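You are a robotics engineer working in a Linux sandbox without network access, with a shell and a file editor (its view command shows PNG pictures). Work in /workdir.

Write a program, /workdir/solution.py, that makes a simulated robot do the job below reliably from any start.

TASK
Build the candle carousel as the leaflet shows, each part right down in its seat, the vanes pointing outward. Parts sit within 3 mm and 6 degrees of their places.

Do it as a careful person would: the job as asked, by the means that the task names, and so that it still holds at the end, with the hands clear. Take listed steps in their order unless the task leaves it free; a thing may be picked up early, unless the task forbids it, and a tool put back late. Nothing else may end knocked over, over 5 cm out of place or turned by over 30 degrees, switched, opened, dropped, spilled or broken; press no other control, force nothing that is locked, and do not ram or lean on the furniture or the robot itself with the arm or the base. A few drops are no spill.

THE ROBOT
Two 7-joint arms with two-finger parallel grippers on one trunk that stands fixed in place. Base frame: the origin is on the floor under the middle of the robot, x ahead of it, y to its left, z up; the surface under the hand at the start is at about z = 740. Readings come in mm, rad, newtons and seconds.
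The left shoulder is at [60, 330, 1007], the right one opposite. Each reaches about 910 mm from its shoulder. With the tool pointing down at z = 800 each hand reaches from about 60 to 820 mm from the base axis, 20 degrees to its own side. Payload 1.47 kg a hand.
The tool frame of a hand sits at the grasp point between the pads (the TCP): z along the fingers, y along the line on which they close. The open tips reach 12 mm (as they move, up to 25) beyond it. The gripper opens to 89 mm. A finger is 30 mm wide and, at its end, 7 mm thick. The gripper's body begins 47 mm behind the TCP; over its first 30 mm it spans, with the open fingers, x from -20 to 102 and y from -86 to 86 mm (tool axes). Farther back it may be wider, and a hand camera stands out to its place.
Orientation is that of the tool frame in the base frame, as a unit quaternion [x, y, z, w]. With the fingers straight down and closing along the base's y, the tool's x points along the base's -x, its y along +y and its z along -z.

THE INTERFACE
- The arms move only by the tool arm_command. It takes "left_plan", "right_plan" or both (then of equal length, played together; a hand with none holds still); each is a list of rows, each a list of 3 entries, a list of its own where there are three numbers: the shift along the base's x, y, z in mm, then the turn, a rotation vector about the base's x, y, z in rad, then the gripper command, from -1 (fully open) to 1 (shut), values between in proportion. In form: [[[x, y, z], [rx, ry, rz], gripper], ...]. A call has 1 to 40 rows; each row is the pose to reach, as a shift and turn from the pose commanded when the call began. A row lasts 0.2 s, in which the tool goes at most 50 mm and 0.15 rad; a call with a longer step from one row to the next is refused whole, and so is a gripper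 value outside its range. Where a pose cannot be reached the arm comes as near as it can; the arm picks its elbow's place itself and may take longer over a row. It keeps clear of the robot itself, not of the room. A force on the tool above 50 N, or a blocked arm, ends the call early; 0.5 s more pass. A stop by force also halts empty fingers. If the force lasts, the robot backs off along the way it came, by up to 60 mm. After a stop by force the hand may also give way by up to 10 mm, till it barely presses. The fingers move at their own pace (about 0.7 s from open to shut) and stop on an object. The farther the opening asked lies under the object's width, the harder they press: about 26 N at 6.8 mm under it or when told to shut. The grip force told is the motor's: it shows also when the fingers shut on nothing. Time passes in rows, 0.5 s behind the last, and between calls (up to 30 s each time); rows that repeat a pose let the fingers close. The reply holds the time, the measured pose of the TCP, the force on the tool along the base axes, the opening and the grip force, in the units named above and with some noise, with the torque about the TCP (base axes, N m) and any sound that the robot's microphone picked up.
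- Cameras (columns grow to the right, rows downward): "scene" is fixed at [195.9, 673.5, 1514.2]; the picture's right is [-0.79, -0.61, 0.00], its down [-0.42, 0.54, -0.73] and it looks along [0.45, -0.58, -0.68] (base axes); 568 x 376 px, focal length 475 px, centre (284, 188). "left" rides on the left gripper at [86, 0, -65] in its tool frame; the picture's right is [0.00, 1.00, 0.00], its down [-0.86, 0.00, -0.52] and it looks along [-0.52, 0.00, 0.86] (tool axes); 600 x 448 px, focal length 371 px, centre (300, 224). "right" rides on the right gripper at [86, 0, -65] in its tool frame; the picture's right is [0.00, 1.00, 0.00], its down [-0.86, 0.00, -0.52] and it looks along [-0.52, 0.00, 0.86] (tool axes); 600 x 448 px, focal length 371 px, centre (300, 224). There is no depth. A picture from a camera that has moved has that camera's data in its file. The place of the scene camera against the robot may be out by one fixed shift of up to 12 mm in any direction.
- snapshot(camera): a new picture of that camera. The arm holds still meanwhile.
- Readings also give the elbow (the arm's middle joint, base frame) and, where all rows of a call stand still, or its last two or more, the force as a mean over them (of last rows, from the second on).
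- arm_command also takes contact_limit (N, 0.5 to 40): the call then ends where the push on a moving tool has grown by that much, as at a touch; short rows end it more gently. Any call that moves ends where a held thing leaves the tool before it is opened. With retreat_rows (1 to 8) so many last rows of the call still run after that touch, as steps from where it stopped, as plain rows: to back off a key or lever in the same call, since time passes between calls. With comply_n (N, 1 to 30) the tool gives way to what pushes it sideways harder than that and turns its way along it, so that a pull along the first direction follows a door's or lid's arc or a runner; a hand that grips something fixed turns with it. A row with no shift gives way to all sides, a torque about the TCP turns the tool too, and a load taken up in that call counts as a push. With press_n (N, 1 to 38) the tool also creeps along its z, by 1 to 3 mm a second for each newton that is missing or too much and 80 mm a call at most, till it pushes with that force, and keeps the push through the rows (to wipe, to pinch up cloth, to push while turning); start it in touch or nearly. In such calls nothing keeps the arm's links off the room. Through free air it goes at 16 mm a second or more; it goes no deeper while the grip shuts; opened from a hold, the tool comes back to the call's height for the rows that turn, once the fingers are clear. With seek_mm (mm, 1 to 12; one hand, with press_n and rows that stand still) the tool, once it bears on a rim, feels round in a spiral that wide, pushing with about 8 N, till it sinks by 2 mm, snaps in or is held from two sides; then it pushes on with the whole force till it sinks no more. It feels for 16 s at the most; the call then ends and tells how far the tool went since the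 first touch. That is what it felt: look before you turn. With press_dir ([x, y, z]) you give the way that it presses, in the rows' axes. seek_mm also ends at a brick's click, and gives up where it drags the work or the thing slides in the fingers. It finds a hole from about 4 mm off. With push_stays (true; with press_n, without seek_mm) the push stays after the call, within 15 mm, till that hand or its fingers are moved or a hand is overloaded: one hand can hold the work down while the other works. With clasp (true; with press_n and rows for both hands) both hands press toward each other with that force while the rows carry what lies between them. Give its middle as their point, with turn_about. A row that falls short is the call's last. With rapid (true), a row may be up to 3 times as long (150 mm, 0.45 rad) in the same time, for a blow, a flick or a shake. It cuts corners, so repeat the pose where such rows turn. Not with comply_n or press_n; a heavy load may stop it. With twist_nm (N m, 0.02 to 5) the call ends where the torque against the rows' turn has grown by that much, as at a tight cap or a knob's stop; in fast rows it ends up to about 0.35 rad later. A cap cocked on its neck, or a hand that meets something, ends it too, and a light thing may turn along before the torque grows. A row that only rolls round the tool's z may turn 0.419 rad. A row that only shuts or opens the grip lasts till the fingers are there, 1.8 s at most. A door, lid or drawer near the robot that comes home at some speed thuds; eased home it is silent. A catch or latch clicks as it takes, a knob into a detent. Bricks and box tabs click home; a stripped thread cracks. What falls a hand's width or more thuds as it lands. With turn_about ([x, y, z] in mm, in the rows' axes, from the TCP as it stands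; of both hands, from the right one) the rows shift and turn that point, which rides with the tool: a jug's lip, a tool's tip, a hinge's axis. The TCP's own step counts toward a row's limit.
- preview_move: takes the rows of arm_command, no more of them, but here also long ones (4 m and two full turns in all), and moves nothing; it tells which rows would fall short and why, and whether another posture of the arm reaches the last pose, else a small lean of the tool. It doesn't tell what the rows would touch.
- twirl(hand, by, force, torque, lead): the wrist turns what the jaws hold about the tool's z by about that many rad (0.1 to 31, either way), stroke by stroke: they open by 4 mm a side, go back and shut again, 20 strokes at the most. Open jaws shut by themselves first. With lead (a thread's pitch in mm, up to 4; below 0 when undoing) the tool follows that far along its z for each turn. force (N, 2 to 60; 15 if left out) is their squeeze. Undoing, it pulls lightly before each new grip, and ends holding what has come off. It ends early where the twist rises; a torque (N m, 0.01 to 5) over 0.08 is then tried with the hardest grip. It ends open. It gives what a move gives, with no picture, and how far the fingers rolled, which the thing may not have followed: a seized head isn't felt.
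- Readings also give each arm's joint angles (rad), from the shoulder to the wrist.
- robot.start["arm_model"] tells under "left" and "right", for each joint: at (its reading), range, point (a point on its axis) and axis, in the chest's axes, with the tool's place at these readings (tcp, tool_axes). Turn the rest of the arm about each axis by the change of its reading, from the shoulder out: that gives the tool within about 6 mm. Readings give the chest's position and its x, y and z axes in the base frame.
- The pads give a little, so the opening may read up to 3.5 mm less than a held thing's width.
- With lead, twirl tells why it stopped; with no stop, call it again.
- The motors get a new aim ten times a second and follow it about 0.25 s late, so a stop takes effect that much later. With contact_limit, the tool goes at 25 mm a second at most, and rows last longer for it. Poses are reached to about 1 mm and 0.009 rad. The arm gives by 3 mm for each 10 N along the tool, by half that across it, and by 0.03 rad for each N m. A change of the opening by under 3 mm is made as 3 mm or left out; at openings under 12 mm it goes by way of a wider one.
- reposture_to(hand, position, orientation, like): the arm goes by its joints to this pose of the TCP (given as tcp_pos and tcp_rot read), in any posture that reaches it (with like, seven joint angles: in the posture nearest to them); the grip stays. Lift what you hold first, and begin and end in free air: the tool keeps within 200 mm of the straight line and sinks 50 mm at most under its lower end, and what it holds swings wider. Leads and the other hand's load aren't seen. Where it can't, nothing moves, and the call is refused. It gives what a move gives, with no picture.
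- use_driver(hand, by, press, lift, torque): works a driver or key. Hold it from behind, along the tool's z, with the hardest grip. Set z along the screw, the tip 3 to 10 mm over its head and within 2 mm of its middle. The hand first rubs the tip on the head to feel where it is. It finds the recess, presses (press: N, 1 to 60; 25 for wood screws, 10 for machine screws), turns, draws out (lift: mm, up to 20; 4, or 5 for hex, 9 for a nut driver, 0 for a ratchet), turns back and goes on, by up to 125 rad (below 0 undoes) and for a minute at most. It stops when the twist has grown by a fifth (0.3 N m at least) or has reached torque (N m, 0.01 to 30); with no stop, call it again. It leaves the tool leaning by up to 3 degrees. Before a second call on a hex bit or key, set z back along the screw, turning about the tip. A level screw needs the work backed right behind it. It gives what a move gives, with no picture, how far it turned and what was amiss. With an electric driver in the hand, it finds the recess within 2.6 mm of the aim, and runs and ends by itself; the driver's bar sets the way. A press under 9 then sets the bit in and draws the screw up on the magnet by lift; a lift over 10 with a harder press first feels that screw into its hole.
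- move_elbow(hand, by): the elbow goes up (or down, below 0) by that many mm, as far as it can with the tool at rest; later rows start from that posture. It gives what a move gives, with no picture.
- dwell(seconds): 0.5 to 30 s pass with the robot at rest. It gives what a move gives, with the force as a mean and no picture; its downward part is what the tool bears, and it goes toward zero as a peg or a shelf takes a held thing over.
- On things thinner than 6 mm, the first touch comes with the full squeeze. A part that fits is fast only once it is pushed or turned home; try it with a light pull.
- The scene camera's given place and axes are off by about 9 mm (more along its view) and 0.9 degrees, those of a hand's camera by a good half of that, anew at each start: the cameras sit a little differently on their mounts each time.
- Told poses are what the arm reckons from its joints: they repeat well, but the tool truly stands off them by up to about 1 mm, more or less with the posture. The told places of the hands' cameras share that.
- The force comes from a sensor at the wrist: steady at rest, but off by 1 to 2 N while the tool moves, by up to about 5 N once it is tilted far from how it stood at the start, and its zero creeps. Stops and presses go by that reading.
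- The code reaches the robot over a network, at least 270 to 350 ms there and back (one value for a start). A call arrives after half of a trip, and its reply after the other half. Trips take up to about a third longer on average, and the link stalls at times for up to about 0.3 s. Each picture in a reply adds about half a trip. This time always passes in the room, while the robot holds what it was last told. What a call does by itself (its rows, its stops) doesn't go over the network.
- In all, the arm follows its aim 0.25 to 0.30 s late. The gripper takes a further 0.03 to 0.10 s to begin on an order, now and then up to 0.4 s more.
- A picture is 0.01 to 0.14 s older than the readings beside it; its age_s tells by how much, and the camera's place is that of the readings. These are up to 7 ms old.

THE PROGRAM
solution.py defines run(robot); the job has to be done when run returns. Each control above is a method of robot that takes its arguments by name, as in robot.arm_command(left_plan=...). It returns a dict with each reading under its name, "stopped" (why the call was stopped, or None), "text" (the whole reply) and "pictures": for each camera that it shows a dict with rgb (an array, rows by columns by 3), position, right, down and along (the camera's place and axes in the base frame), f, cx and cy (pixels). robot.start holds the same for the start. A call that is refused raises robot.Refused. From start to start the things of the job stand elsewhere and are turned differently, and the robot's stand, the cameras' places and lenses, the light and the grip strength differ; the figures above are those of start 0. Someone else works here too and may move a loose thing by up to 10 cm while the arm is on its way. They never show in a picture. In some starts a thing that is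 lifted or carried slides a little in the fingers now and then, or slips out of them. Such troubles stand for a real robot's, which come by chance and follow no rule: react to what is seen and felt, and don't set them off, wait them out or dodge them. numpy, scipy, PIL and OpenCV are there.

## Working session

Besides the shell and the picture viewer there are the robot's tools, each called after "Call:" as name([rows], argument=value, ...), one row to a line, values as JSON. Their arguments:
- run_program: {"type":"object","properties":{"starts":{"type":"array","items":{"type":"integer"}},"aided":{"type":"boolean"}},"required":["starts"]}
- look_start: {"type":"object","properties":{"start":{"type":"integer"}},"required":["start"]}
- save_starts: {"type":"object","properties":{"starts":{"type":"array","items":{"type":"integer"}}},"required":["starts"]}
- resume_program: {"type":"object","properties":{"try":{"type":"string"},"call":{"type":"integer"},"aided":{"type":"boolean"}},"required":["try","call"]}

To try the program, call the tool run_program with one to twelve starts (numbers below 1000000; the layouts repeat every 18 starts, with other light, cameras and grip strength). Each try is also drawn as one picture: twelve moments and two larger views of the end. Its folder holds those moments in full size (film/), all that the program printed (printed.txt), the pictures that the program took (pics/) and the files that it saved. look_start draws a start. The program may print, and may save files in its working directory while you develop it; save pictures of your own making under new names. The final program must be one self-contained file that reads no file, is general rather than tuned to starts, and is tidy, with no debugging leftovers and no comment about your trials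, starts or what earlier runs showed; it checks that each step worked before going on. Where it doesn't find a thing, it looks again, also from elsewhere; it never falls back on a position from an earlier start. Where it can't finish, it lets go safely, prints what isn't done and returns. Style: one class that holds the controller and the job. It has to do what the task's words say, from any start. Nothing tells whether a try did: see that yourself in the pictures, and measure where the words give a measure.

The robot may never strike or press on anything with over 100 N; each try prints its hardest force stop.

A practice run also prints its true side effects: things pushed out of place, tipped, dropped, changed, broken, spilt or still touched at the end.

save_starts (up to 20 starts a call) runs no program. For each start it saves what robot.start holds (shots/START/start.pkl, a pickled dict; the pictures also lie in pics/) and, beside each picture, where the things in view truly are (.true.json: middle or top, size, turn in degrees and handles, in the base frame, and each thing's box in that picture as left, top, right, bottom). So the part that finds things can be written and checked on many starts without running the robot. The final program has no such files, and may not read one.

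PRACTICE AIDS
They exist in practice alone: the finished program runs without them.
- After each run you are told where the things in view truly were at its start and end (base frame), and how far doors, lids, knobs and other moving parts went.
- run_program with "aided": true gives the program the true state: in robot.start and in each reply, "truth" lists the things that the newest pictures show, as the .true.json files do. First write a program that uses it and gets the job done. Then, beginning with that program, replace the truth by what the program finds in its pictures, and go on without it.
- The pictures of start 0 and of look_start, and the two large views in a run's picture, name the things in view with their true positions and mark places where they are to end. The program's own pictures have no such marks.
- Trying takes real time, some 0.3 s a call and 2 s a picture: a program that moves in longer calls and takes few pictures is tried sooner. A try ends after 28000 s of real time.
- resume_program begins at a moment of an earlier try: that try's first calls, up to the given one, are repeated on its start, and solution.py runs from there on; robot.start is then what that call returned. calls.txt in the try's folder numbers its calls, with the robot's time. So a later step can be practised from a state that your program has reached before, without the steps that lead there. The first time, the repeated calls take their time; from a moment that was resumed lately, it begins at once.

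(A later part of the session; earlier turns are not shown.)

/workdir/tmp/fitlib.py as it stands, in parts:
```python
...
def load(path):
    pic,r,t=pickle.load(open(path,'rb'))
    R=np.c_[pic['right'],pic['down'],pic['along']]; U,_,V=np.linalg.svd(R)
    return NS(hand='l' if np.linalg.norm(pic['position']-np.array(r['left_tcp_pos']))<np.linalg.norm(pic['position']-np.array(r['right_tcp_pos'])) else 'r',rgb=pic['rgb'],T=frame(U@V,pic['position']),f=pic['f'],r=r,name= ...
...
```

Call:
run_program(starts=[12])

```text
start 12: the program ran to its end; ended at 149 s after 115 calls; force stops 0; side effects: none; picture: runs/007_start12/film.png
truly, at the start (base frame, mm): carousel base middle [508.0, 80.0, 760.0], turned -80.0 degrees; carousel turntable middle [417.0, 278.0, 756.0], turned 17.0 degrees; little fir tree middle [770.0, 347.0, 768.0], turned -10.0 degrees; little fir tree middle [721.0, 577.0, 768.0], turned 122.0 degrees; little fir tree middle [352.0, 370.0, 768.0], turned 45.0 degrees; carousel pillar middle [623.0, 335.0, 830.0], turned -90.0 degrees; carousel pillar middle [623.0, 275.0, 830.0], turned -90.0 degrees; cross beam middle [547.0, 334.0, 747.0], turned -90.0 degrees; brass spindle middle [624.0, 393.0, 826.0], turned -90.0 degrees; carousel candle middle [458.0, -325.0, 778.0], turned -90.0 degrees; carousel candle middle [508.0, -325.0, 778.0], turned -90.0 degrees; carousel candle middle [558.0, -325.0, 778.0], turned -90.0 degrees; carousel candle middle [608.0, -325.0, 778.0], turned -90.0 degrees; vane hub middle [381.0, 438.0, 748.0], turned 158.0 degrees; carousel vane middle [440.0, -95.0, 762.0], turned 0.0 degrees; carousel vane middle [440.0, -165.0, 762.0], turned 0.0 degrees
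truly, at the end (base frame, mm): carousel base middle [508.0, 80.0, 760.0], turned -80.0 degrees; carousel turntable middle [417.0, 278.0, 756.0], turned 17.0 degrees; little fir tree middle [770.0, 347.0, 768.0], turned -10.0 degrees; little fir tree middle [721.0, 577.0, 768.0], turned 122.0 degrees; little fir tree middle [352.0, 370.0, 768.0], turned 45.0 degrees; carousel pillar middle [623.0, 335.0, 830.0], turned -90.0 degrees; carousel pillar middle [623.0, 275.0, 830.0], turned -90.0 degrees; cross beam middle [547.0, 334.0, 747.0], turned -90.0 degrees; brass spindle middle [624.0, 393.0, 826.0], turned -90.0 degrees; carousel candle middle [458.0, -325.0, 778.0], turned -90.0 degrees; carousel candle middle [508.0, -325.0, 778.0], turned -90.0 degrees; carousel candle middle [558.0, -325.0, 778.0], turned -90.0 degrees; carousel candle middle [608.0, -325.0, 778.0], turned -90.0 degrees; vane hub middle [381.0, 438.0, 748.0], turned 158.0 degrees; carousel vane middle [440.0, -95.0, 762.0], turned 0.0 degrees; carousel vane middle [440.0, -165.0, 762.0], turned 0.0 degrees
['time: 115.7', 'left_tcp_pos: [349.8, 120.6, 765.7]', 'left_tcp_rot: [0.0, 1.0, 0.002, 0.0]', 'left_ft_force: [0.3, -0.2, 0.2]', 'left_moment: [0.01, 0.02, 0.03]', 'left_opening: 17.8', 'left_grip_force: 0.0', 'left_joint angles: [0.757, 0.075, -0.127, 2.656, 0.017, 0.414, -2.525]', 'left_elbow: [118.2, 284.1, 1295.0]', "left joints allow a turn about the tool's z of: [0.524, -5.585]", "stopped in row 18 (left hand): the force on the tool changed by as much as was asked; the commanded pose now lies on the row's line, as far along as the tool got"] stopped in row 18 (left hand): the force on the tool changed by as much as was asked; the commanded pose now lies on the row's line, as far along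 as the tool got
[349.8, 120.6, 765.7] [0.5, -0.3, 0.2]
[350.1, 120.3, 766.8] [0.1, -0.2, -0.3]
[350.1, 120.3, 766.7] [0.2, -0.4, -0.2]
[349.7, 120.5, 767.8] [0.2, -0.2, -0.4]
['time: 136.7', 'right_tcp_pos: [350.4, -59.8, 765.3]', 'right_tcp_rot: [0.0, 1.0, -0.001, 0.0]', 'right_ft_force: [-0.4, 0.0, 0.0]', 'right_moment: [-0.02, -0.05, 0.01]', 'right_opening: 17.5', 'right_grip_force: 0.0', 'right_joint angles: [1.379, 0.211, -0.597, 2.513, 0.262, 0.468, -2.583]', 'right_elbow: [109.0, -234.0, 1283.9]', "right joints allow a turn about the tool's z of: [6.283, -0.524]", "stopped in row 19 (right hand): the force on the tool changed by as much as was asked; the commanded pose now lies on the row's line, as far along as the tool got"] stopped in row 19 (right hand): the force on the tool changed by as much as was asked; the commanded pose now lies on the row's line, as far along as the tool got
[350.4, -59.8, 765.3] [-0.3, -0.1, 0.0]
[350.3, -59.5, 766.4] [0.0, 0.2, -0.3]
[350.4, -59.5, 766.4] [-0.2, 0.0, -0.2]
[350.2, -59.7, 767.4] [-0.4, 0.2, -0.1]
{'stopped': None, 'text': 'left hand would fall short: row 2 (row 2: joint 7 at its end (1 is at the shoulder); short by 268.0 mm and 0.0 rad; no clear posture reaches the last pose from here)', 'left hand would fall short': 'row 2 (row 2: joint 7 at its end (1 is at the shoulder); short by 268.0 mm and 0.0 rad; no clear posture reaches the last pose from here)', 'pictures': {}}
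```

```bash
cd /workdir; python3 - <<'E'
import pickle,numpy as np,glob
from scipy.spatial.transform import Rotation as Rot
L=pickle.load(open(sorted(glob.glob('runs/*/log.pkl'))[-1],'rb'))
np.set_printoptions(suppress=True,linewidth=150)
c=np.zeros(3);w=np.zeros(3); p0=np.array(L[0][3]); q0=np.array(L[0][5]); D=np.diag([-1,1,-1.])
for h,d,ww,p,q,j,f in L:
    c+=d;w+=ww
    print(' '.join('%.2f'%v for v in c),'|',' '.join('%.1f'%v for v in p-p0-c),'|',' '.join('%.0f'%v for v in (Rot.from_matrix(Rot.from_quat(q).as_matrix()@D).as_rotvec()-w)*1000),'|',' '.join('%.0f'%v for v in (j-q0)*1000))
E
```

```text
0.00 0.00 0.00 | 0.0 0.0 0.0 | 0 0 0 | 0 0 0 0 0 0 0
0.00 0.00 0.00 | 0.1 -0.1 0.1 | 0 0 0 | 0 0 0 -2 0 0 0
0.25 0.00 0.00 | -0.1 0.0 0.1 | 0 0 0 | 0 0 0 -2 0 0 0
0.50 0.00 0.00 | -0.4 0.0 0.1 | 0 0 0 | 0 0 0 -2 0 0 0
0.75 0.00 0.00 | 0.0 0.7 0.0 | 0 0 0 | 0 2 -1 -2 0 0 -2
1.00 0.00 0.00 | -0.3 0.6 0.0 | 0 0 0 | 0 2 -1 -2 0 0 -2
1.25 0.00 0.00 | 0.2 -0.2 0.1 | 0 0 0 | -2 5 0 -7 1 2 -2
1.50 0.00 0.00 | 0.0 -0.1 0.1 | 0 0 0 | -2 5 0 -7 1 2 -2
1.75 0.00 0.00 | -0.2 -0.1 0.1 | 0 0 0 | -2 5 0 -7 1 2 -2
2.00 0.00 0.00 | -0.5 -0.1 0.1 | 0 0 0 | -2 5 0 -7 1 2 -2
2.25 0.00 0.00 | -0.8 -0.1 0.1 | 0 0 0 | -2 5 0 -7 1 2 -2
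2.50 0.00 0.00 | -0.2 0.3 0.1 | 0 0 0 | -2 9 0 -10 1 4 -4
2.75 0.00 0.00 | -0.5 0.1 0.2 | 0 0 0 | -2 7 0 -10 1 4 -4
3.00 0.00 0.00 | -0.8 0.2 0.2 | 0 0 0 | -2 7 0 -10 1 4 -4
3.25 0.00 0.00 | -1.0 0.2 0.2 | 0 0 0 | -2 7 0 -10 1 4 -4
3.50 0.00 0.00 | 0.4 0.2 0.2 | 0 0 0 | -3 12 0 -15 3 5 -5
3.25 0.00 0.00 | -0.5 0.0 0.5 | 0 0 0 | -3 11 0 -14 1 5 -4
3.00 0.00 0.00 | -0.3 0.0 0.5 | 0 0 0 | -3 11 0 -14 1 5 -4
2.75 0.00 0.00 | -0.0 0.0 0.5 | 0 0 0 | -3 11 0 -14 1 5 -4
2.50 0.00 0.00 | 0.2 0.0 0.5 | 0 0 0 | -3 11 0 -14 1 5 -4
2.25 0.00 0.00 | -0.2 0.7 0.4 | 0 0 0 | -3 7 0 -8 1 4 -4
2.00 0.00 0.00 | 0.0 0.6 0.4 | 0 0 0 | -3 7 0 -8 1 4 -4
1.75 0.00 0.00 | 0.2 0.6 0.5 | 0 0 0 | -3 7 0 -8 1 4 -4
1.50 0.00 0.00 | -0.3 -0.3 0.5 | 0 0 0 | -2 5 2 -7 1 4 -2
1.25 0.00 0.00 | 0.0 -0.1 0.5 | 0 0 0 | -2 5 0 -8 1 4 -2
1.00 0.00 0.00 | 0.3 -0.1 0.5 | 0 0 0 | -2 5 0 -8 1 4 -2
0.75 0.00 0.00 | -0.2 0.4 0.3 | 0 0 0 | -2 2 0 -3 0 2 -2
0.50 0.00 0.00 | 0.1 0.4 0.3 | 0 0 0 | -2 2 0 -3 0 2 -2
0.25 0.00 0.00 | 0.4 0.4 0.3 | 0 0 0 | -2 2 0 -3 0 2 -2
0.00 0.00 0.00 | 0.6 0.4 0.3 | 0 0 0 | -2 2 0 -3 0 2 -2
0.00 0.25 0.00 | 0.6 0.2 0.3 | 0 0 0 | -2 2 0 -3 0 2 -2
0.00 0.50 0.00 | 0.6 -0.1 0.3 | 0 0 0 | -2 2 0 -3 0 2 -2
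0.00 0.75 0.00 | 0.6 -0.3 0.3 | 0 0 0 | -2 2 0 -3 0 2 -2
0.00 1.00 0.00 | -0.4 0.1 0.4 | 0 0 0 | -2 -2 0 2 0 0 -2
0.00 1.25 0.00 | -0.3 -0.2 0.4 | 0 0 0 | -2 -2 0 2 0 0 -2
0.00 1.50 0.00 | -0.3 -0.5 0.4 | 0 0 0 | -2 -2 0 2 0 0 -2
0.00 1.75 0.00 | 0.5 0.1 0.3 | 0 0 0 | -3 0 0 0 0 2 -4
0.00 2.00 0.00 | 0.4 -0.3 0.3 | 0 0 0 | -3 0 0 0 0 2 -4
0.00 2.25 0.00 | 0.4 -0.6 0.3 | 0 0 0 | -3 0 0 0 0 2 -4
0.00 2.50 0.00 | 0.4 -0.8 0.3 | 0 0 0 | -3 0 0 0 0 2 -4
0.00 2.75 0.00 | 0.4 -1.1 0.3 | 0 0 0 | -3 0 0 0 0 2 -4
0.00 3.00 0.00 | -0.4 -0.6 0.7 | 0 0 0 | -3 -3 0 4 -2 0 -4
0.00 2.75 0.00 | -0.4 -0.3 0.6 | 0 0 0 | -3 -3 0 4 -2 0 -4
0.00 2.50 0.00 | -0.4 -0.1 0.6 | 0 0 0 | -3 -3 0 4 -2 0 -4
0.00 2.25 0.00 | 0.5 -0.4 0.3 | 0 0 0 | -3 0 0 0 0 2 -4
0.00 2.00 0.00 | 0.4 -0.2 0.4 | 0 0 0 | -3 0 0 0 0 0 -4
0.00 1.75 0.00 | 0.4 0.1 0.4 | 0 0 0 | -3 0 0 0 0 0 -4
0.00 1.50 0.00 | 0.4 0.3 0.4 | 0 0 0 | -3 0 0 0 0 0 -4
0.00 1.25 0.00 | 0.4 0.6 0.4 | 0 0 0 | -3 0 0 0 0 0 -4
0.00 1.00 0.00 | -0.3 -0.1 0.2 | 0 0 0 | -2 -2 2 2 0 0 -2
0.00 0.75 0.00 | -0.2 0.2 0.2 | 0 0 0 | -2 -2 2 2 0 0 -2
0.00 0.50 0.00 | -0.2 0.6 0.2 | 0 0 0 | -2 -2 2 2 0 0 -2
0.00 0.25 0.00 | 0.5 0.1 0.3 | 0 0 0 | -2 2 2 -3 0 2 -2
0.00 0.00 0.00 | 0.4 0.4 0.4 | 0 0 0 | -2 2 2 -3 0 2 -2
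0.00 0.00 -1.00 | 0.5 0.4 0.3 | 0 0 0 | -2 2 2 0 0 -2 -2
0.00 0.00 -2.00 | 0.4 0.4 0.2 | 0 0 0 | -3 2 2 2 0 -3 -2
0.00 0.00 -3.00 | 0.3 0.3 0.3 | 0 0 0 | -3 4 2 5 0 -7 -2
0.00 0.00 -4.00 | 0.5 0.3 0.1 | 0 0 0 | -3 4 4 7 0 -10 -2
0.00 0.00 -5.00 | 0.6 0.3 0.1 | 0 0 0 | -3 4 4 11 0 -14 -2
0.00 0.00 -6.00 | 0.3 0.4 0.1 | 0 0 0 | -3 4 4 12 0 -16 -2
0.00 0.00 -7.00 | 0.3 0.3 0.1 | 0 0 0 | -3 4 4 14 0 -19 -2
0.00 0.00 -8.00 | 0.2 0.3 0.9 | 0 0 0 | -3 4 4 16 0 -19 -2
0.00 0.00 -9.00 | 0.3 0.1 0.1 | 0 0 0 | -3 5 4 19 1 -24 -2
0.00 0.00 -10.00 | 0.7 0.3 0.3 | 0 0 0 | -3 5 6 21 1 -26 -2
0.00 0.00 -11.00 | 0.4 0.0 0.0 | 0 0 0 | -3 5 6 25 1 -30 -2
0.00 0.00 -12.00 | 0.4 0.2 0.4 | 0 0 0 | -3 5 6 26 1 -31 -2
0.00 0.00 -12.00 | 0.3 0.2 -0.1 | 0 -2 0 | -3 7 6 26 1 -33 -2
0.00 0.00 -12.00 | 0.3 0.2 -0.1 | 0 -4 0 | -3 7 6 26 1 -33 -2
0.00 0.00 -12.00 | 0.3 0.2 -0.1 | 0 -6 0 | -3 7 6 26 1 -33 -2
0.00 0.00 -12.00 | 0.5 0.3 0.4 | -2 -2 0 | -7 11 6 18 5 -24 -5
0.00 0.00 -12.00 | 0.2 0.0 0.2 | 0 -4 -2 | -7 11 6 19 5 -24 -5
0.00 0.00 -12.00 | 0.2 0.0 0.2 | 0 -6 -2 | -7 11 6 19 5 -24 -5
0.00 0.00 -12.00 | 0.1 0.1 0.2 | 6 -2 -2 | -7 18 6 9 3 -12 -4
0.00 0.00 -12.00 | 0.2 0.3 0.5 | -2 2 0 | -10 19 7 5 12 -7 -11
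0.00 0.00 -12.00 | 0.2 0.2 0.4 | -2 -0 -2 | -10 19 7 5 12 -7 -11
0.00 0.00 -12.00 | 0.2 0.2 0.4 | -2 -2 -2 | -10 19 7 5 12 -7 -11
0.00 0.00 -12.00 | 0.2 0.2 0.4 | -2 -0 -2 | -10 19 7 5 12 -7 -11
0.00 0.00 -12.00 | 0.2 0.2 0.4 | -2 2 -2 | -10 19 7 5 12 -7 -11
0.00 0.00 -12.00 | 0.2 0.2 0.4 | -2 4 -2 | -10 19 7 5 12 -7 -11
0.00 0.00 -12.00 | 0.2 0.2 0.4 | -2 6 -2 | -10 19 7 5 12 -7 -11
0.00 0.00 -12.00 | 0.2 0.0 0.5 | 6 -0 -2 | -7 16 7 9 3 -12 -4
0.00 0.00 -12.00 | 0.1 0.1 0.5 | -2 -2 -2 | -7 9 7 19 3 -24 -5
0.00 0.00 -12.00 | 0.1 0.1 0.5 | 0 -0 -2 | -7 9 7 19 3 -24 -5
0.00 0.00 -12.00 | 0.1 0.1 0.5 | 0 2 -2 | -7 9 7 19 3 -24 -5
0.00 0.00 -12.00 | 0.1 0.1 0.5 | 0 4 -2 | -7 9 7 19 3 -24 -5
0.00 0.00 -12.00 | 0.1 0.1 0.5 | 0 6 -2 | -7 9 7 19 3 -24 -5
0.00 0.00 -12.00 | 0.1 0.1 0.5 | -2 6 -2 | -7 9 7 19 3 -24 -5
0.00 0.00 -12.00 | -0.1 0.0 0.4 | 2 0 -2 | -3 7 7 25 -6 -30 1
0.00 0.00 -12.00 | 0.0 0.0 0.5 | -0 -2 -2 | -3 7 7 25 -6 -30 1
0.00 0.00 -12.00 | 0.0 0.0 0.5 | -2 -2 -2 | -3 7 7 25 -6 -30 1
0.00 0.00 -12.00 | 0.0 0.0 0.5 | -4 -2 -2 | -3 7 7 25 -6 -30 1
0.00 0.00 -12.00 | 0.0 0.0 0.5 | -6 -2 -2 | -3 7 7 25 -6 -30 1
0.00 0.00 -12.00 | 0.1 0.2 0.6 | -0 0 0 | -2 9 7 19 -13 -24 8
0.00 0.00 -12.00 | 0.1 0.5 0.7 | -4 0 0 | -2 9 7 21 -11 -24 7
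```

```bash
cd /workdir; ls; ls tmp src runs; cat tmp/fitlib.py; cat tmp/exbase.py
```

```text
pics
runs
shots
solution.py
src
start0
tmp
runs:
002_start1
003_start0
004_start0
005_start17
006_start12
007_start12

src:

tmp:
P12.pkl
P17.pkl
P17b.pkl
P17c.pkl
P17d.pkl
Pall.pkl
Pv.pkl
a.png
b.png
exbase.py
f1.py
f2.py
f3.py
f4.py
f5.py
f6.py
f7.py
f8.py
fitlib.py
m0.png
m1.png
m2.png
m3.png
m4.png
m5.png
mont.py
o1.png
o2.png
o3.png
oa.png
ob.png
oc.png
od.png
show.py
t1.py
t2.py
"""offline shape measuring"""
import numpy as np, cv2, pickle
from types import SimpleNamespace as NS
from scipy.spatial import ConvexHull
from scipy.spatial.transform import Rotation as Rot
from scipy.optimize import least_squares
from scipy.ndimage import map_coordinates
from PIL import Image
def frame(R=np.eye(3),p=(0,0,0)):
    T=np.eye(4); T[:3,:3]=R; T[:3,3]=p; return T
def rot(v): return cv2.Rodrigues(np.array(v,float))[0]
def apply(T,X): return X@T[:3,:3].T+T[:3,3]
inv=np.linalg.inv
def ring(r,z,n=48,at=(0,0),ph=0):
    a=np.arange(n)*2*np.pi/n+ph
    return np.c_[at[0]+r*np.cos(a),at[1]+r*np.sin(a),np.full(n,float(z))]
def lathe(*prof,n=48,at=(0,0),ph=0): return np.vstack([ring(r,z,n,at,ph) for r,z in prof])
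def box(xs,ys,zs): return np.array([[x,y,z] for x in xs for y in ys for z in zs],float)
def load(path):
    pic,r,t=pickle.load(open(path,'rb'))
    R=np.c_[pic['right'],pic['down'],pic['along']]; U,_,V=np.linalg.svd(R)
    return NS(hand='l' if np.linalg.norm(pic['position']-np.array(r['left_tcp_pos']))<np.linalg.norm(pic['position']-np.array(r['right_tcp_pos'])) else 'r',rgb=pic['rgb'],T=frame(U@V,pic['position']),f=pic['f'],r=r,name=path,truth=t,img=cv2.GaussianBlur(pic['rgb'].astype(np.float32),(0,0),0.6))
def proj(Xc,f):
    x=Xc[:,:2]/Xc[:,2:]; r2=np.minimum((x*x).sum(1,keepdims=True),1.5)
    return x*(1+f[1]*r2+f[4]*r2*r2)*f[0]+[299.5+f[2],223.5+f[3]]
def hand(v): return v.hand
def lens(P,v): h=v.hand; return (P.get(h+'f',370.6),P.get(h+'k',0)*0.01,P.get(h+'u',0),P.get(h+'v',0),P.get(h+'q',0)*0.01)
def score(c,col):
    r,g,b=c[...,0],c[...,1],c[...,2]; s=r+g+b+30
    return {'brown':lambda:(r-b)/s*4,'brass':lambda:(g-b)/s*5,'wood':lambda:(r-b)/s*4,'green':lambda:(g-(r+b)/2)/s*4,'red':lambda:(r-g)/s*3,
            'dark':lambda:-np.log(s),'black':lambda:-np.log(s),'white':lambda:np.log(s)*2}[col]()
def samples(pieces,Tc,f,step=3,occl=()):
    """pieces: (colour, verts, used). Tc: part->camera"""
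    eye=inv(Tc)[:3,3]; out=[]
    planes=[]
    for col,V,*_ in pieces:
        flat=np.linalg.svd(V-V.mean(0))[1][2]<1e-6
        planes.append(None if flat else ConvexHull(V).equations)
    for k,(col,V,*use) in enumerate(pieces):
        if use and not use[0]: continue
        C=apply(Tc,V)
        if C[:,2].min()<5: continue
        uv=proj(C,f); h=cv2.convexHull(uv.astype(np.float32),returnPoints=False)[:,0]
        a,b=h,np.roll(h,-1); L=np.linalg.norm(uv[b]-uv[a],axis=1); cum=np.r_[0,np.cumsum(L)]
        s=np.arange(step/2,cum[-1],step); i=np.searchsorted(cum,s)-1; t=(s-cum[i])/L[i]
        d=(uv[b]-uv[a])[i]/L[i,None]; n=np.c_[d[:,1],-d[:,0]]
        X=V[a[i]]*(1-t[:,None])+V[b[i]]*t[:,None]; u=proj(apply(Tc,X),f)
        if np.mean(np.sum(n*(u-uv.mean(0)),1))<0: n=-n
        ok=(u[:,0]>6)&(u[:,0]<593)&(u[:,1]>6)&(u[:,1]<441)
        for j,(c2,V2,*_) in enumerate(pieces):
            if j==k or planes[j] is None: continue
            for off in (0,2.0):
                Cc=apply(Tc,X); Cc=Cc+np.c_[n*off/f[0],np.zeros(len(u))]*Cc[:,2:]
                D=apply(inv(Tc),Cc)-eye
                den=D@planes[j][:,:3].T; num=-(planes[j][:,:3]@eye+planes[j][:,3])
                tt=num/np.where(abs(den)<1e-9,1e-9,den)
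                t0=np.where(den<0,tt,-1e9).max(1); t1=np.where(den>0,tt,1e9).min(1)
                hit=t0<t1
                ok&=~(hit&((c2==col)|(t0<1-3.0/np.linalg.norm(D,axis=1))))
        for q in np.nonzero(ok)[0]: out.append((k,a[i[q]],b[i[q]],t[q],*u[q],*n[q]))
    return np.array(out).reshape(-1,8)
def search(view,S,cols,w,minc=0.12):
    o=np.arange(-w-3,w+3.01,0.5); P=S[:,None,4:6]+o[None,:,None]*S[:,None,6:8]
    prof=cv2.remap(view.img,P[...,0].astype(np.float32),P[...,1].astype(np.float32),cv2.INTER_LINEAR,borderMode=cv2.BORDER_REPLICATE)
    sc=np.zeros(prof.shape[:2])
    for c in set(cols): m=np.array(cols)==c; sc[m]=score(prof[m],c)
    g=sc[:,4:-8]-sc[:,8:-4]
    j=g.argmax(1)+6; ar=np.arange(len(S)); good=g.max(1)>minc
    idx=j[:,None]+np.arange(-5,6); loc=prof[ar[:,None],idx]
    d=loc[:,:2].mean(1)-loc[:,-2:].mean(1); l=np.einsum('ijk,ik->ij',loc,d); gr=np.maximum(l[:,:-1]-l[:,1:],0)**2
    pos=o[j]+(gr*(np.arange(10)-4.5)*0.5).sum(1)/(gr.sum(1)+1e-9)
    fing=(prof[ar,np.minimum(j+6,len(o)-1)].sum(1)<70)|((prof[ar,j-6].sum(1)<70)&(np.array(cols)!='dark'))
    good&=~fing|(np.array(cols)=='black')
    return S[:,4:6]+pos[:,None]*S[:,6:8],good
def solve(P,free,scene,views,ws=(10,6,3,2,2),verbose=True):
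    """scene(P,view)-> list of (pieces, T part->camera)"""
    P=dict(P)
    for w in ws:
        obs=[]
        for v in views:
            for m,(pieces,Tc) in enumerate(scene(P,v)):
                S=samples(pieces,Tc,lens(P,v))
                if not len(S): continue
                E,good=search(v,S,[pieces[int(k)][0] for k in S[:,0]],w)
                off=np.r_[0,np.cumsum([len(p[1]) for p in pieces])]
                S,E=S[good],E[good]; k=S[:,0].astype(int)
                obs.append((v,m,off[k]+S[:,1].astype(int),off[k]+S[:,2].astype(int),S[:,3:4],S[:,6:8],E))
        x0=np.array([P[k] for k in free],float)
        def res(x,split=False):
            Q=dict(P); Q.update(zip(free,x)); out=[]; cache={}
            for v,m,a,b,t,n,E in obs:
                if id(v) not in cache: cache[id(v)]=scene(Q,v)
                pieces,Tc=cache[id(v)][m]; V=np.vstack([p[1] for p in pieces])
                out.append(((proj(apply(Tc,V[a]*(1-t)+V[b]*t),lens(Q,v))-E)*n).sum(1)+Q.get('bias',0))
            if split: return out
            return np.concatenate(out+[(x-x0)*0.05])
        s=least_squares(res,x0,loss='cauchy',f_scale=max(0.4,w/4),max_nfev=12,x_scale='jac')
        P.update(zip(free,s.x))
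    if verbose==2: print([round(float(np.median(abs(o))),2) for o in res(s.x,True)])
    if verbose:
        print('n',len(s.fun),'med',np.median(abs(s.fun)).round(3),' '.join(f'{k}={P[k]:.2f}' for k in free))
    return P
def draw(P,scene,views,out,cols=3,sc=2,crop=None):
    ims=[]
    for v in views:
        im=cv2.resize(v.rgb,None,fx=sc,fy=sc,interpolation=cv2.INTER_CUBIC).copy()
        for pieces,Tc in scene(P,v):
            for s in samples(pieces,Tc,lens(P,v),step=4): cv2.circle(im,tuple(np.round((s[4:6]+.5)*sc-.5).astype(int).tolist()),1,(0,255,255),-1)
        if crop: im=im[int(crop[1]*sc):int(crop[3]*sc),int(crop[0]*sc):int(crop[2]*sc)]
        ims.append(im)
    while len(ims)%cols: ims.append(ims[0]*0)
    Image.fromarray(np.vstack([np.hstack(ims[i:i+cols]) for i in range(0,len(ims),cols)])).save(out)
def six(P,k): return frame(rot(np.radians([P[k+'a'],P[k+'b'],P[k+'c']])),[P[k+'x'],P[k+'y'],P[k+'z']])
def K(k,s='xyzabc'): return [k+c for c in s]
import numpy as np, pickle, time
from scipy.spatial.transform import Rotation as Rot
from PIL import Image
DOWN=np.array([[-1,0,0],[0,1,0],[0,0,-1.]])
def Rz(a): return Rot.from_rotvec([0,0,a]).as_matrix()
def Ry(a): return Rot.from_rotvec([0,a,0]).as_matrix()
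def Rx(a): return Rot.from_rotvec([a,0,0]).as_matrix()
CAMP=np.array([86,0,-65.]); CAMA=np.array([-0.5175,0,0.8557])
class X:
    def __init__(s,robot):
        s.r=robot; s.last=robot.start; s.g={'left':-1,'right':-1}; s.n=0; s.log=[]
    def pose(s,h):
        return np.array(s.last[h+'_tcp_pos']),Rot.from_quat(s.last[h+'_tcp_rot']).as_matrix()
    def move(s,h,p,R=None,g=None,v=35,hold=0,**kw):
        p0,R0=s.pose(h)
        if R is None: R=R0
        if g is not None: s.g[h]=g
        d=np.array(p)-p0; w=Rot.from_matrix(R@R0.T).as_rotvec()
        n=int(max(1,np.ceil(np.linalg.norm(d)/v),np.ceil(np.linalg.norm(w)/0.13)))
        rows=[[list(map(float,d*(i+1)/n)),list(map(float,w*(i+1)/n)),float(s.g[h])] for i in range(n)]
        rows+= [rows[-1]]*hold
        s.last=s.r.arm_command(**{h+'_plan':rows},**kw)
        p1,R1=s.pose(h)
        if np.linalg.norm(p1-p)>3 or s.last['stopped']: print('move',h,np.round(p,1),'err',np.round(p1-p,1),s.last['stopped'])
        return s.last
    def snap(s,h,name):
        r=s.r.snapshot(camera=h)
        pic=r['pictures'][h]
        pickle.dump((pic,{k:v for k,v in s.last.items() if k!='pictures'},r.get('truth')),open(f'{name}.pkl','wb'))
        return pic
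    def look(s,h,target,R,dist,name):
        c=np.array(target)-R@CAMA*dist
        s.move(h,c-R@CAMP,R,hold=1)
        return s.snap(h,name)
```

View /workdir/start0/pics/000_scene.png

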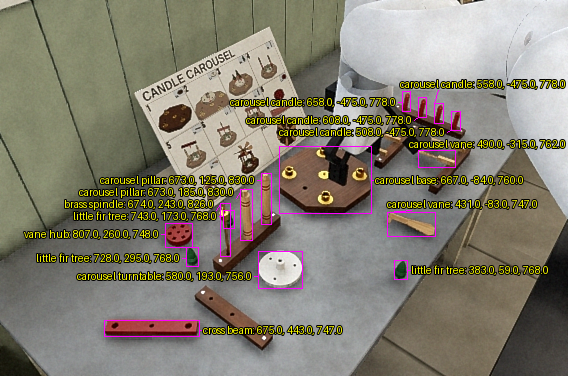

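```bash
cd /workdir; ls shots/0 shots/0/pics; cat shots/0/pics/000_scene.true.json | head -c 2500; echo; python -c "
import pickle
s=pickle.load(open('shots/0/start.pkl','rb'))
print(s.keys()); print(s['arm_model']); print(s['text'])
"; cat runs/007_start12/printed.txt | tail -60
```

```text
shots/0:
pics
start.pkl

shots/0/pics:
000_left.json
000_left.png
000_left.true.json
000_right.json
000_right.png
000_right.true.json
000_scene.json
000_scene.png
000_scene.true.json
{"time_s": 0.0, "things": [{"name": "carousel base", "centre": [667.0, -84.0, 760.0], "size": [216.0, 216.0, 40.0], "yaw": 82.0, "tilt": 0, "foot_top_z": [740.0, 780.0], "box": [279, 146, 371, 213]}, {"name": "carousel turntable", "centre": [580.0, 193.0, 756.0], "size": [87.0, 87.0, 32.0], "yaw": -100.0, "tilt": 0, "foot_top_z": [740.0, 772.0], "box": [258, 251, 302, 288]}, {"name": "little fir tree", "centre": [383.0, 59.0, 768.0], "size": [23.0, 23.0, 56.0], "yaw": -62.0, "tilt": 0, "foot_top_z": [740.0, 796.0], "box": [394, 260, 407, 279]}, {"name": "little fir tree", "centre": [728.0, 295.0, 768.0], "size": [23.0, 23.0, 56.0], "yaw": 70.0, "tilt": 0, "foot_top_z": [740.0, 796.0], "box": [186, 247, 198, 266]}, {"name": "little fir tree", "centre": [743.0, 173.0, 768.0], "size": [23.0, 23.0, 56.0], "yaw": 177.0, "tilt": 0, "foot_top_z": [740.0, 796.0], "box": [223, 210, 234, 228]}, {"name": "carousel pillar", "centre": [673.0, 185.0, 830.0], "size": [18.0, 18.0, 146.0], "yaw": -90.0, "tilt": 0, "foot_top_z": [757.0, 903.0], "box": [240, 189, 252, 240]}, {"name": "carousel pillar", "centre": [673.0, 125.0, 830.0], "size": [18.0, 18.0, 146.0], "yaw": -90.0, "tilt": 0, "foot_top_z": [757.0, 903.0], "box": [261, 173, 271, 224]}, {"name": "cross beam", "centre": [675.0, 443.0, 747.0], "size": [164.0, 24.0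, 14.0], "yaw": -141.0, "tilt": 0, "foot_top_z": [740.0, 754.0], "box": [104, 320, 199, 336]}, {"name": "brass spindle", "centre": [674.0, 243.0, 826.0], "size": [16.0, 16.0, 164.0], "yaw": -90.0, "tilt": 1, "foot_top_z": [744.0, 908.0], "box": [220, 203, 230, 256]}, {"name": "carousel candle", "centre": [508.0, -475.0, 778.0], "size": [14.0, 14.0, 68.0], "yaw": -90.0, "tilt": 0, "foot_top_z": [744.0, 812.0], "box": [451, 111, 460, 130]}, {"name": "carousel candle", "centre": [558.0, -475.0, 778.0], "size": [14.0, 14.0, 68.0], "yaw": -90.0, "tilt": 0, "foot_top_z": [744.0, 812.0], "box": [434, 103, 443, 123]}, {"name": "carousel candle", "centre": [608.0, -475.0, 778.0], "size": [14.0, 14.0, 68.0], "yaw": -90.0, "tilt": 0, "foot_top_z": [744.0, 812.0], "box": [418, 97, 426, 117]}, {"name": "carousel candle", "centre": [658.0, -475.0, 778.0], "size": [14.0, 14.0, 68.0], "yaw": -90.0, "tilt": 0, "foot_top_z": [744.0, 812.0], "box": [402, 91, 410, 111]}, {"name": "vane hub", "centre": [807.0, 260.0, 748.0], "size": [54.0, 54.0, 16.0], "yaw": -130.0, "tilt": 0, "foot_top_z": [740.0, 756.0], "box": [165, 223, 192, 247]}, {"name": "carousel vane", "centre": [431.0
dict_keys(['stopped', 'text', 'time', 'left_tcp_pos', 'left_tcp_rot', 'left_ft_force', 'left_moment', 'left_opening', 'left_grip_force', 'left_joint angles', 'left_elbow', 'right_tcp_pos', 'right_tcp_rot', 'right_ft_force', 'right_moment', 'right_opening', 'right_grip_force', 'right_joint angles', 'right_elbow', 'chest position', 'chest axes', 'pictures', 'arm_model'])
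{'left': {'at': [0.38066, -0.04363, 0.06946, 1.89002, 0.00332, 1.29381, -2.69252], 'range': [[-3.05433, 3.05433], [-2.02458, 2.05949], [-3.05433, 3.05433], [-0.05236, 3.15905], [-3.05433, 3.05433], [-1.65806, 3.10669], [-3.05433, 3.05433]], 'point': [[60.0, 330.0, 0.0], [60.0, 330.0, 0.0], [48.1, 334.7, 292.7], [95.4, 311.9, 295.0], [411.1, 159.4, 276.3], [411.1, 159.4, 276.3], [479.7, 126.4, 179.4]], 'axis': [[0.0, 0.0, -1.0], [0.3715, 0.9285, 0.0], [0.0405, -0.0162, -0.999], [0.435, 0.9004, 0.003], [-0.8668, 0.4178, 0.2722], [0.4342, 0.9008, -0.0002], [-0.0011, 0.0007, 1.0]], 'slides': [False, False, False, False, False, False, False], 'tcp': [479.9, 126.3, 29.6], 'tool_axes': [[-1.0, 0.0, -0.0011], [0.0, 1.0, -0.0007], [0.0011, -0.0007, -1.0]]}, 'right': {'at': [1.3734, -0.58957, -0.77737, 2.07258, -0.4016, 1.51826, -2.43142], 'range': [[-3.05433, 3.05433], [-2.02458, 2.05949], [-3.05433, 3.05433], [-0.05236, 3.15905], [-3.05433, 3.05433], [-1.65806, 3.10669], [-3.05433, 3.05433]], 'point': [[60.0, -330.0, 0.0], [60.0, -330.0, 0.0], [28.0, -489.7, 243.5], [70.3, -466.5, 264.3], [352.2, -264.0, 317.7], [352.2, -264.0, 317.7], [409.9, -214.5, 220.7]], 'axis': [[0.0, 0.0, 1.0], [-0.9806, 0.1961, 0.0], [-0.1091, -0.5452, 0.8312], [-0.5846, 0.7115, 0.39], [0.7573, 0.6509, -0.0523], [-0.6518, 0.7584, -0.0005], [0.0005, -0.0003, -1.0]], 'slides': [False, False, False, False, False, False, False], 'tcp': [410.0, -214.6, 70.9], 'tool_axes': [[-1.0, 0.0001, -0.0005], [0.0001, 1.0, -0.0003], [0.0005, -0.0003, -1.0]]}}
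time: 0.0
left_tcp_pos: [480.2, 126.3, 1036.6]
left_tcp_rot: [0.0, 1.0, 0.0, 0.001]
left_ft_force: [0.0, 0.0, 0.0]
left_moment: [0.0, 0.0, 0.0]
left_opening: 88.8
left_grip_force: 0.0
left_joint angles: [0.38, -0.044, 0.07, 1.89, 0.003, 1.293, -2.693]
left_elbow: [95.0, 311.8, 1302.1]
right_tcp_pos: [410.0, -214.5, 1078.0]
right_tcp_rot: [0.0, 1.0, 0.0, 0.0]
right_ft_force: [0.0, 0.0, 0.0]
right_moment: [0.0, 0.0, 0.0]
right_opening: 88.8
right_grip_force: 0.1
right_joint angles: [1.374, -0.59, -0.777, 2.072, -0.401, 1.518, -2.431]
right_elbow: [70.1, -466.1, 1270.9]
chest position: [-0.1, -0.0, 1006.9]
chest axes: [[1.0, 0.0, 0.0], [0.0, 1.0, 0.0], [0.0, 0.0, 1.0]]
['time: 115.7', 'left_tcp_pos: [349.8, 120.6, 765.7]', 'left_tcp_rot: [0.0, 1.0, 0.002, 0.0]', 'left_ft_force: [0.3, -0.2, 0.2]', 'left_moment: [0.01, 0.02, 0.03]', 'left_opening: 17.8', 'left_grip_force: 0.0', 'left_joint angles: [0.757, 0.075, -0.127, 2.656, 0.017, 0.414, -2.525]', 'left_elbow: [118.2, 284.1, 1295.0]', "left joints allow a turn about the tool's z of: [0.524, -5.585]", "stopped in row 18 (left hand): the force on the tool changed by as much as was asked; the commanded pose now lies on the row's line, as far along as the tool got"] stopped in row 18 (left hand): the force on the tool changed by as much as was asked; the commanded pose now lies on the row's line, as far along as the tool got
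[349.8, 120.6, 765.7] [0.5, -0.3, 0.2]
[350.1, 120.3, 766.8] [0.1, -0.2, -0.3]
[350.1, 120.3, 766.7] [0.2, -0.4, -0.2]
[349.7, 120.5, 767.8] [0.2, -0.2, -0.4]
['time: 136.7', 'right_tcp_pos: [350.4, -59.8, 765.3]', 'right_tcp_rot: [0.0, 1.0, -0.001, 0.0]', 'right_ft_force: [-0.4, 0.0, 0.0]', 'right_moment: [-0.02, -0.05, 0.01]', 'right_opening: 17.5', 'right_grip_force: 0.0', 'right_joint angles: [1.379, 0.211, -0.597, 2.513, 0.262, 0.468, -2.583]', 'right_elbow: [109.0, -234.0, 1283.9]', "right joints allow a turn about the tool's z of: [6.283, -0.524]", "stopped in row 19 (right hand): the force on the tool changed by as much as was asked; the commanded pose now lies on the row's line, as far along as the tool got"] stopped in row 19 (right hand): the force on the tool changed by as much as was asked; the commanded pose now lies on the row's line, as far along as the tool got
[350.4, -59.8, 765.3] [-0.3, -0.1, 0.0]
[350.3, -59.5, 766.4] [0.0, 0.2, -0.3]
[350.4, -59.5, 766.4] [-0.2, 0.0, -0.2]
[350.2, -59.7, 767.4] [-0.4, 0.2, -0.1]
{'stopped': None, 'text': 'left hand would fall short: row 2 (row 2: joint 7 at its end (1 is at the shoulder); short by 268.0 mm and 0.0 rad; no clear posture reaches the last pose from here)', 'left hand would fall short': 'row 2 (row 2: joint 7 at its end (1 is at the shoulder); short by 268.0 mm and 0.0 rad; no clear posture reaches the last pose from here)', 'pictures': {}}
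```

```bash
cd /workdir; cat tmp/show.py; ls runs/005_start17/*.pkl | xargs -n1 basename | tr '\n' ' '; echo; ls runs/006_start12/*.pkl | xargs -n1 basename | tr '\n' ' '; echo; ls runs/003_start0 runs/004_start0
```

```text
import pickle,numpy as np,cv2,sys
from PIL import Image
def show(d,names,out,cols=3,crop=None,sc=1.0):
    ims=[]
    for n in names:
        im=pickle.load(open(f'{d}/{n}.pkl','rb'))[0]['rgb']
        if crop: im=im[crop[1]:crop[3],crop[0]:crop[2]]
        im=cv2.resize(im,None,fx=sc,fy=sc,interpolation=cv2.INTER_CUBIC).copy()
        cv2.putText(im,n,(5,20),0,0.6,(255,255,0),2); ims.append(im)
    while len(ims)%cols: ims.append(ims[0]*0)
    Image.fromarray(np.vstack([np.hstack(ims[i:i+cols]) for i in range(0,len(ims),cols)])).save(out)
bm0.pkl bm1.pkl bm2.pkl c_0.pkl c_1.pkl c_2.pkl lb0.pkl lb1.pkl lb2.pkl lb3.pkl lb4.pkl lb5.pkl lb6.pkl lb7.pkl lb8.pkl pl0.pkl pl1.pkl pl2.pkl pl3.pkl rb0.pkl rb1.pkl rb10.pkl rb11.pkl rb2.pkl rb3.pkl rb4.pkl rb5.pkl rb6.pkl rb7.pkl rb8.pkl rb9.pkl tr0.pkl tr1.pkl tr2.pkl tt0.pkl tt1.pkl tt2.pkl tt3.pkl v0_0.pkl v0_1.pkl v0_2.pkl v0_3.pkl v0_4.pkl v1_0.pkl v1_1.pkl v1_2.pkl v1_3.pkl v1_4.pkl v2_0.pkl v2_1.pkl v2_2.pkl v2_3.pkl v2_4.pkl 
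c0.pkl c1.pkl c2.pkl g00.pkl g01.pkl g02.pkl g10.pkl g11.pkl g12.pkl hub0.pkl hub1.pkl hub2.pkl hub3.pkl lb0.pkl lb1.pkl lb10.pkl lb11.pkl lb2.pkl lb3.pkl lb4.pkl lb5.pkl lb6.pkl lb7.pkl lb8.pkl lb9.pkl lf-0.5.pkl lf-1.pkl lf0.3.pkl lf0.4.pkl lf0.6.pkl lf0.7.pkl lf0.8.pkl lf0.pkl lf1.pkl rb0.pkl rb1.pkl rb10.pkl rb11.pkl rb2.pkl rb3.pkl rb4.pkl rb5.pkl rb6.pkl rb7.pkl rb8.pkl rb9.pkl rf-0.5.pkl rf-1.pkl rf0.3.pkl rf0.4.pkl rf0.6.pkl rf0.7.pkl rf0.8.pkl rf0.pkl rf1.pkl v0.pkl v1.pkl v2.pkl v3.pkl v4.pkl v5.pkl 
runs/003_start0:
calls.txt
film
film.png
leaf0.pkl
pics
printed.txt
solution.py

runs/004_start0:
calls.txt
film
film.png
leaf0.pkl
leaf1.pkl
leaf2.pkl
leaf3.pkl
leaf4.pkl
leaf5.pkl
leaf6.pkl
pics
printed.txt
solution.py
```

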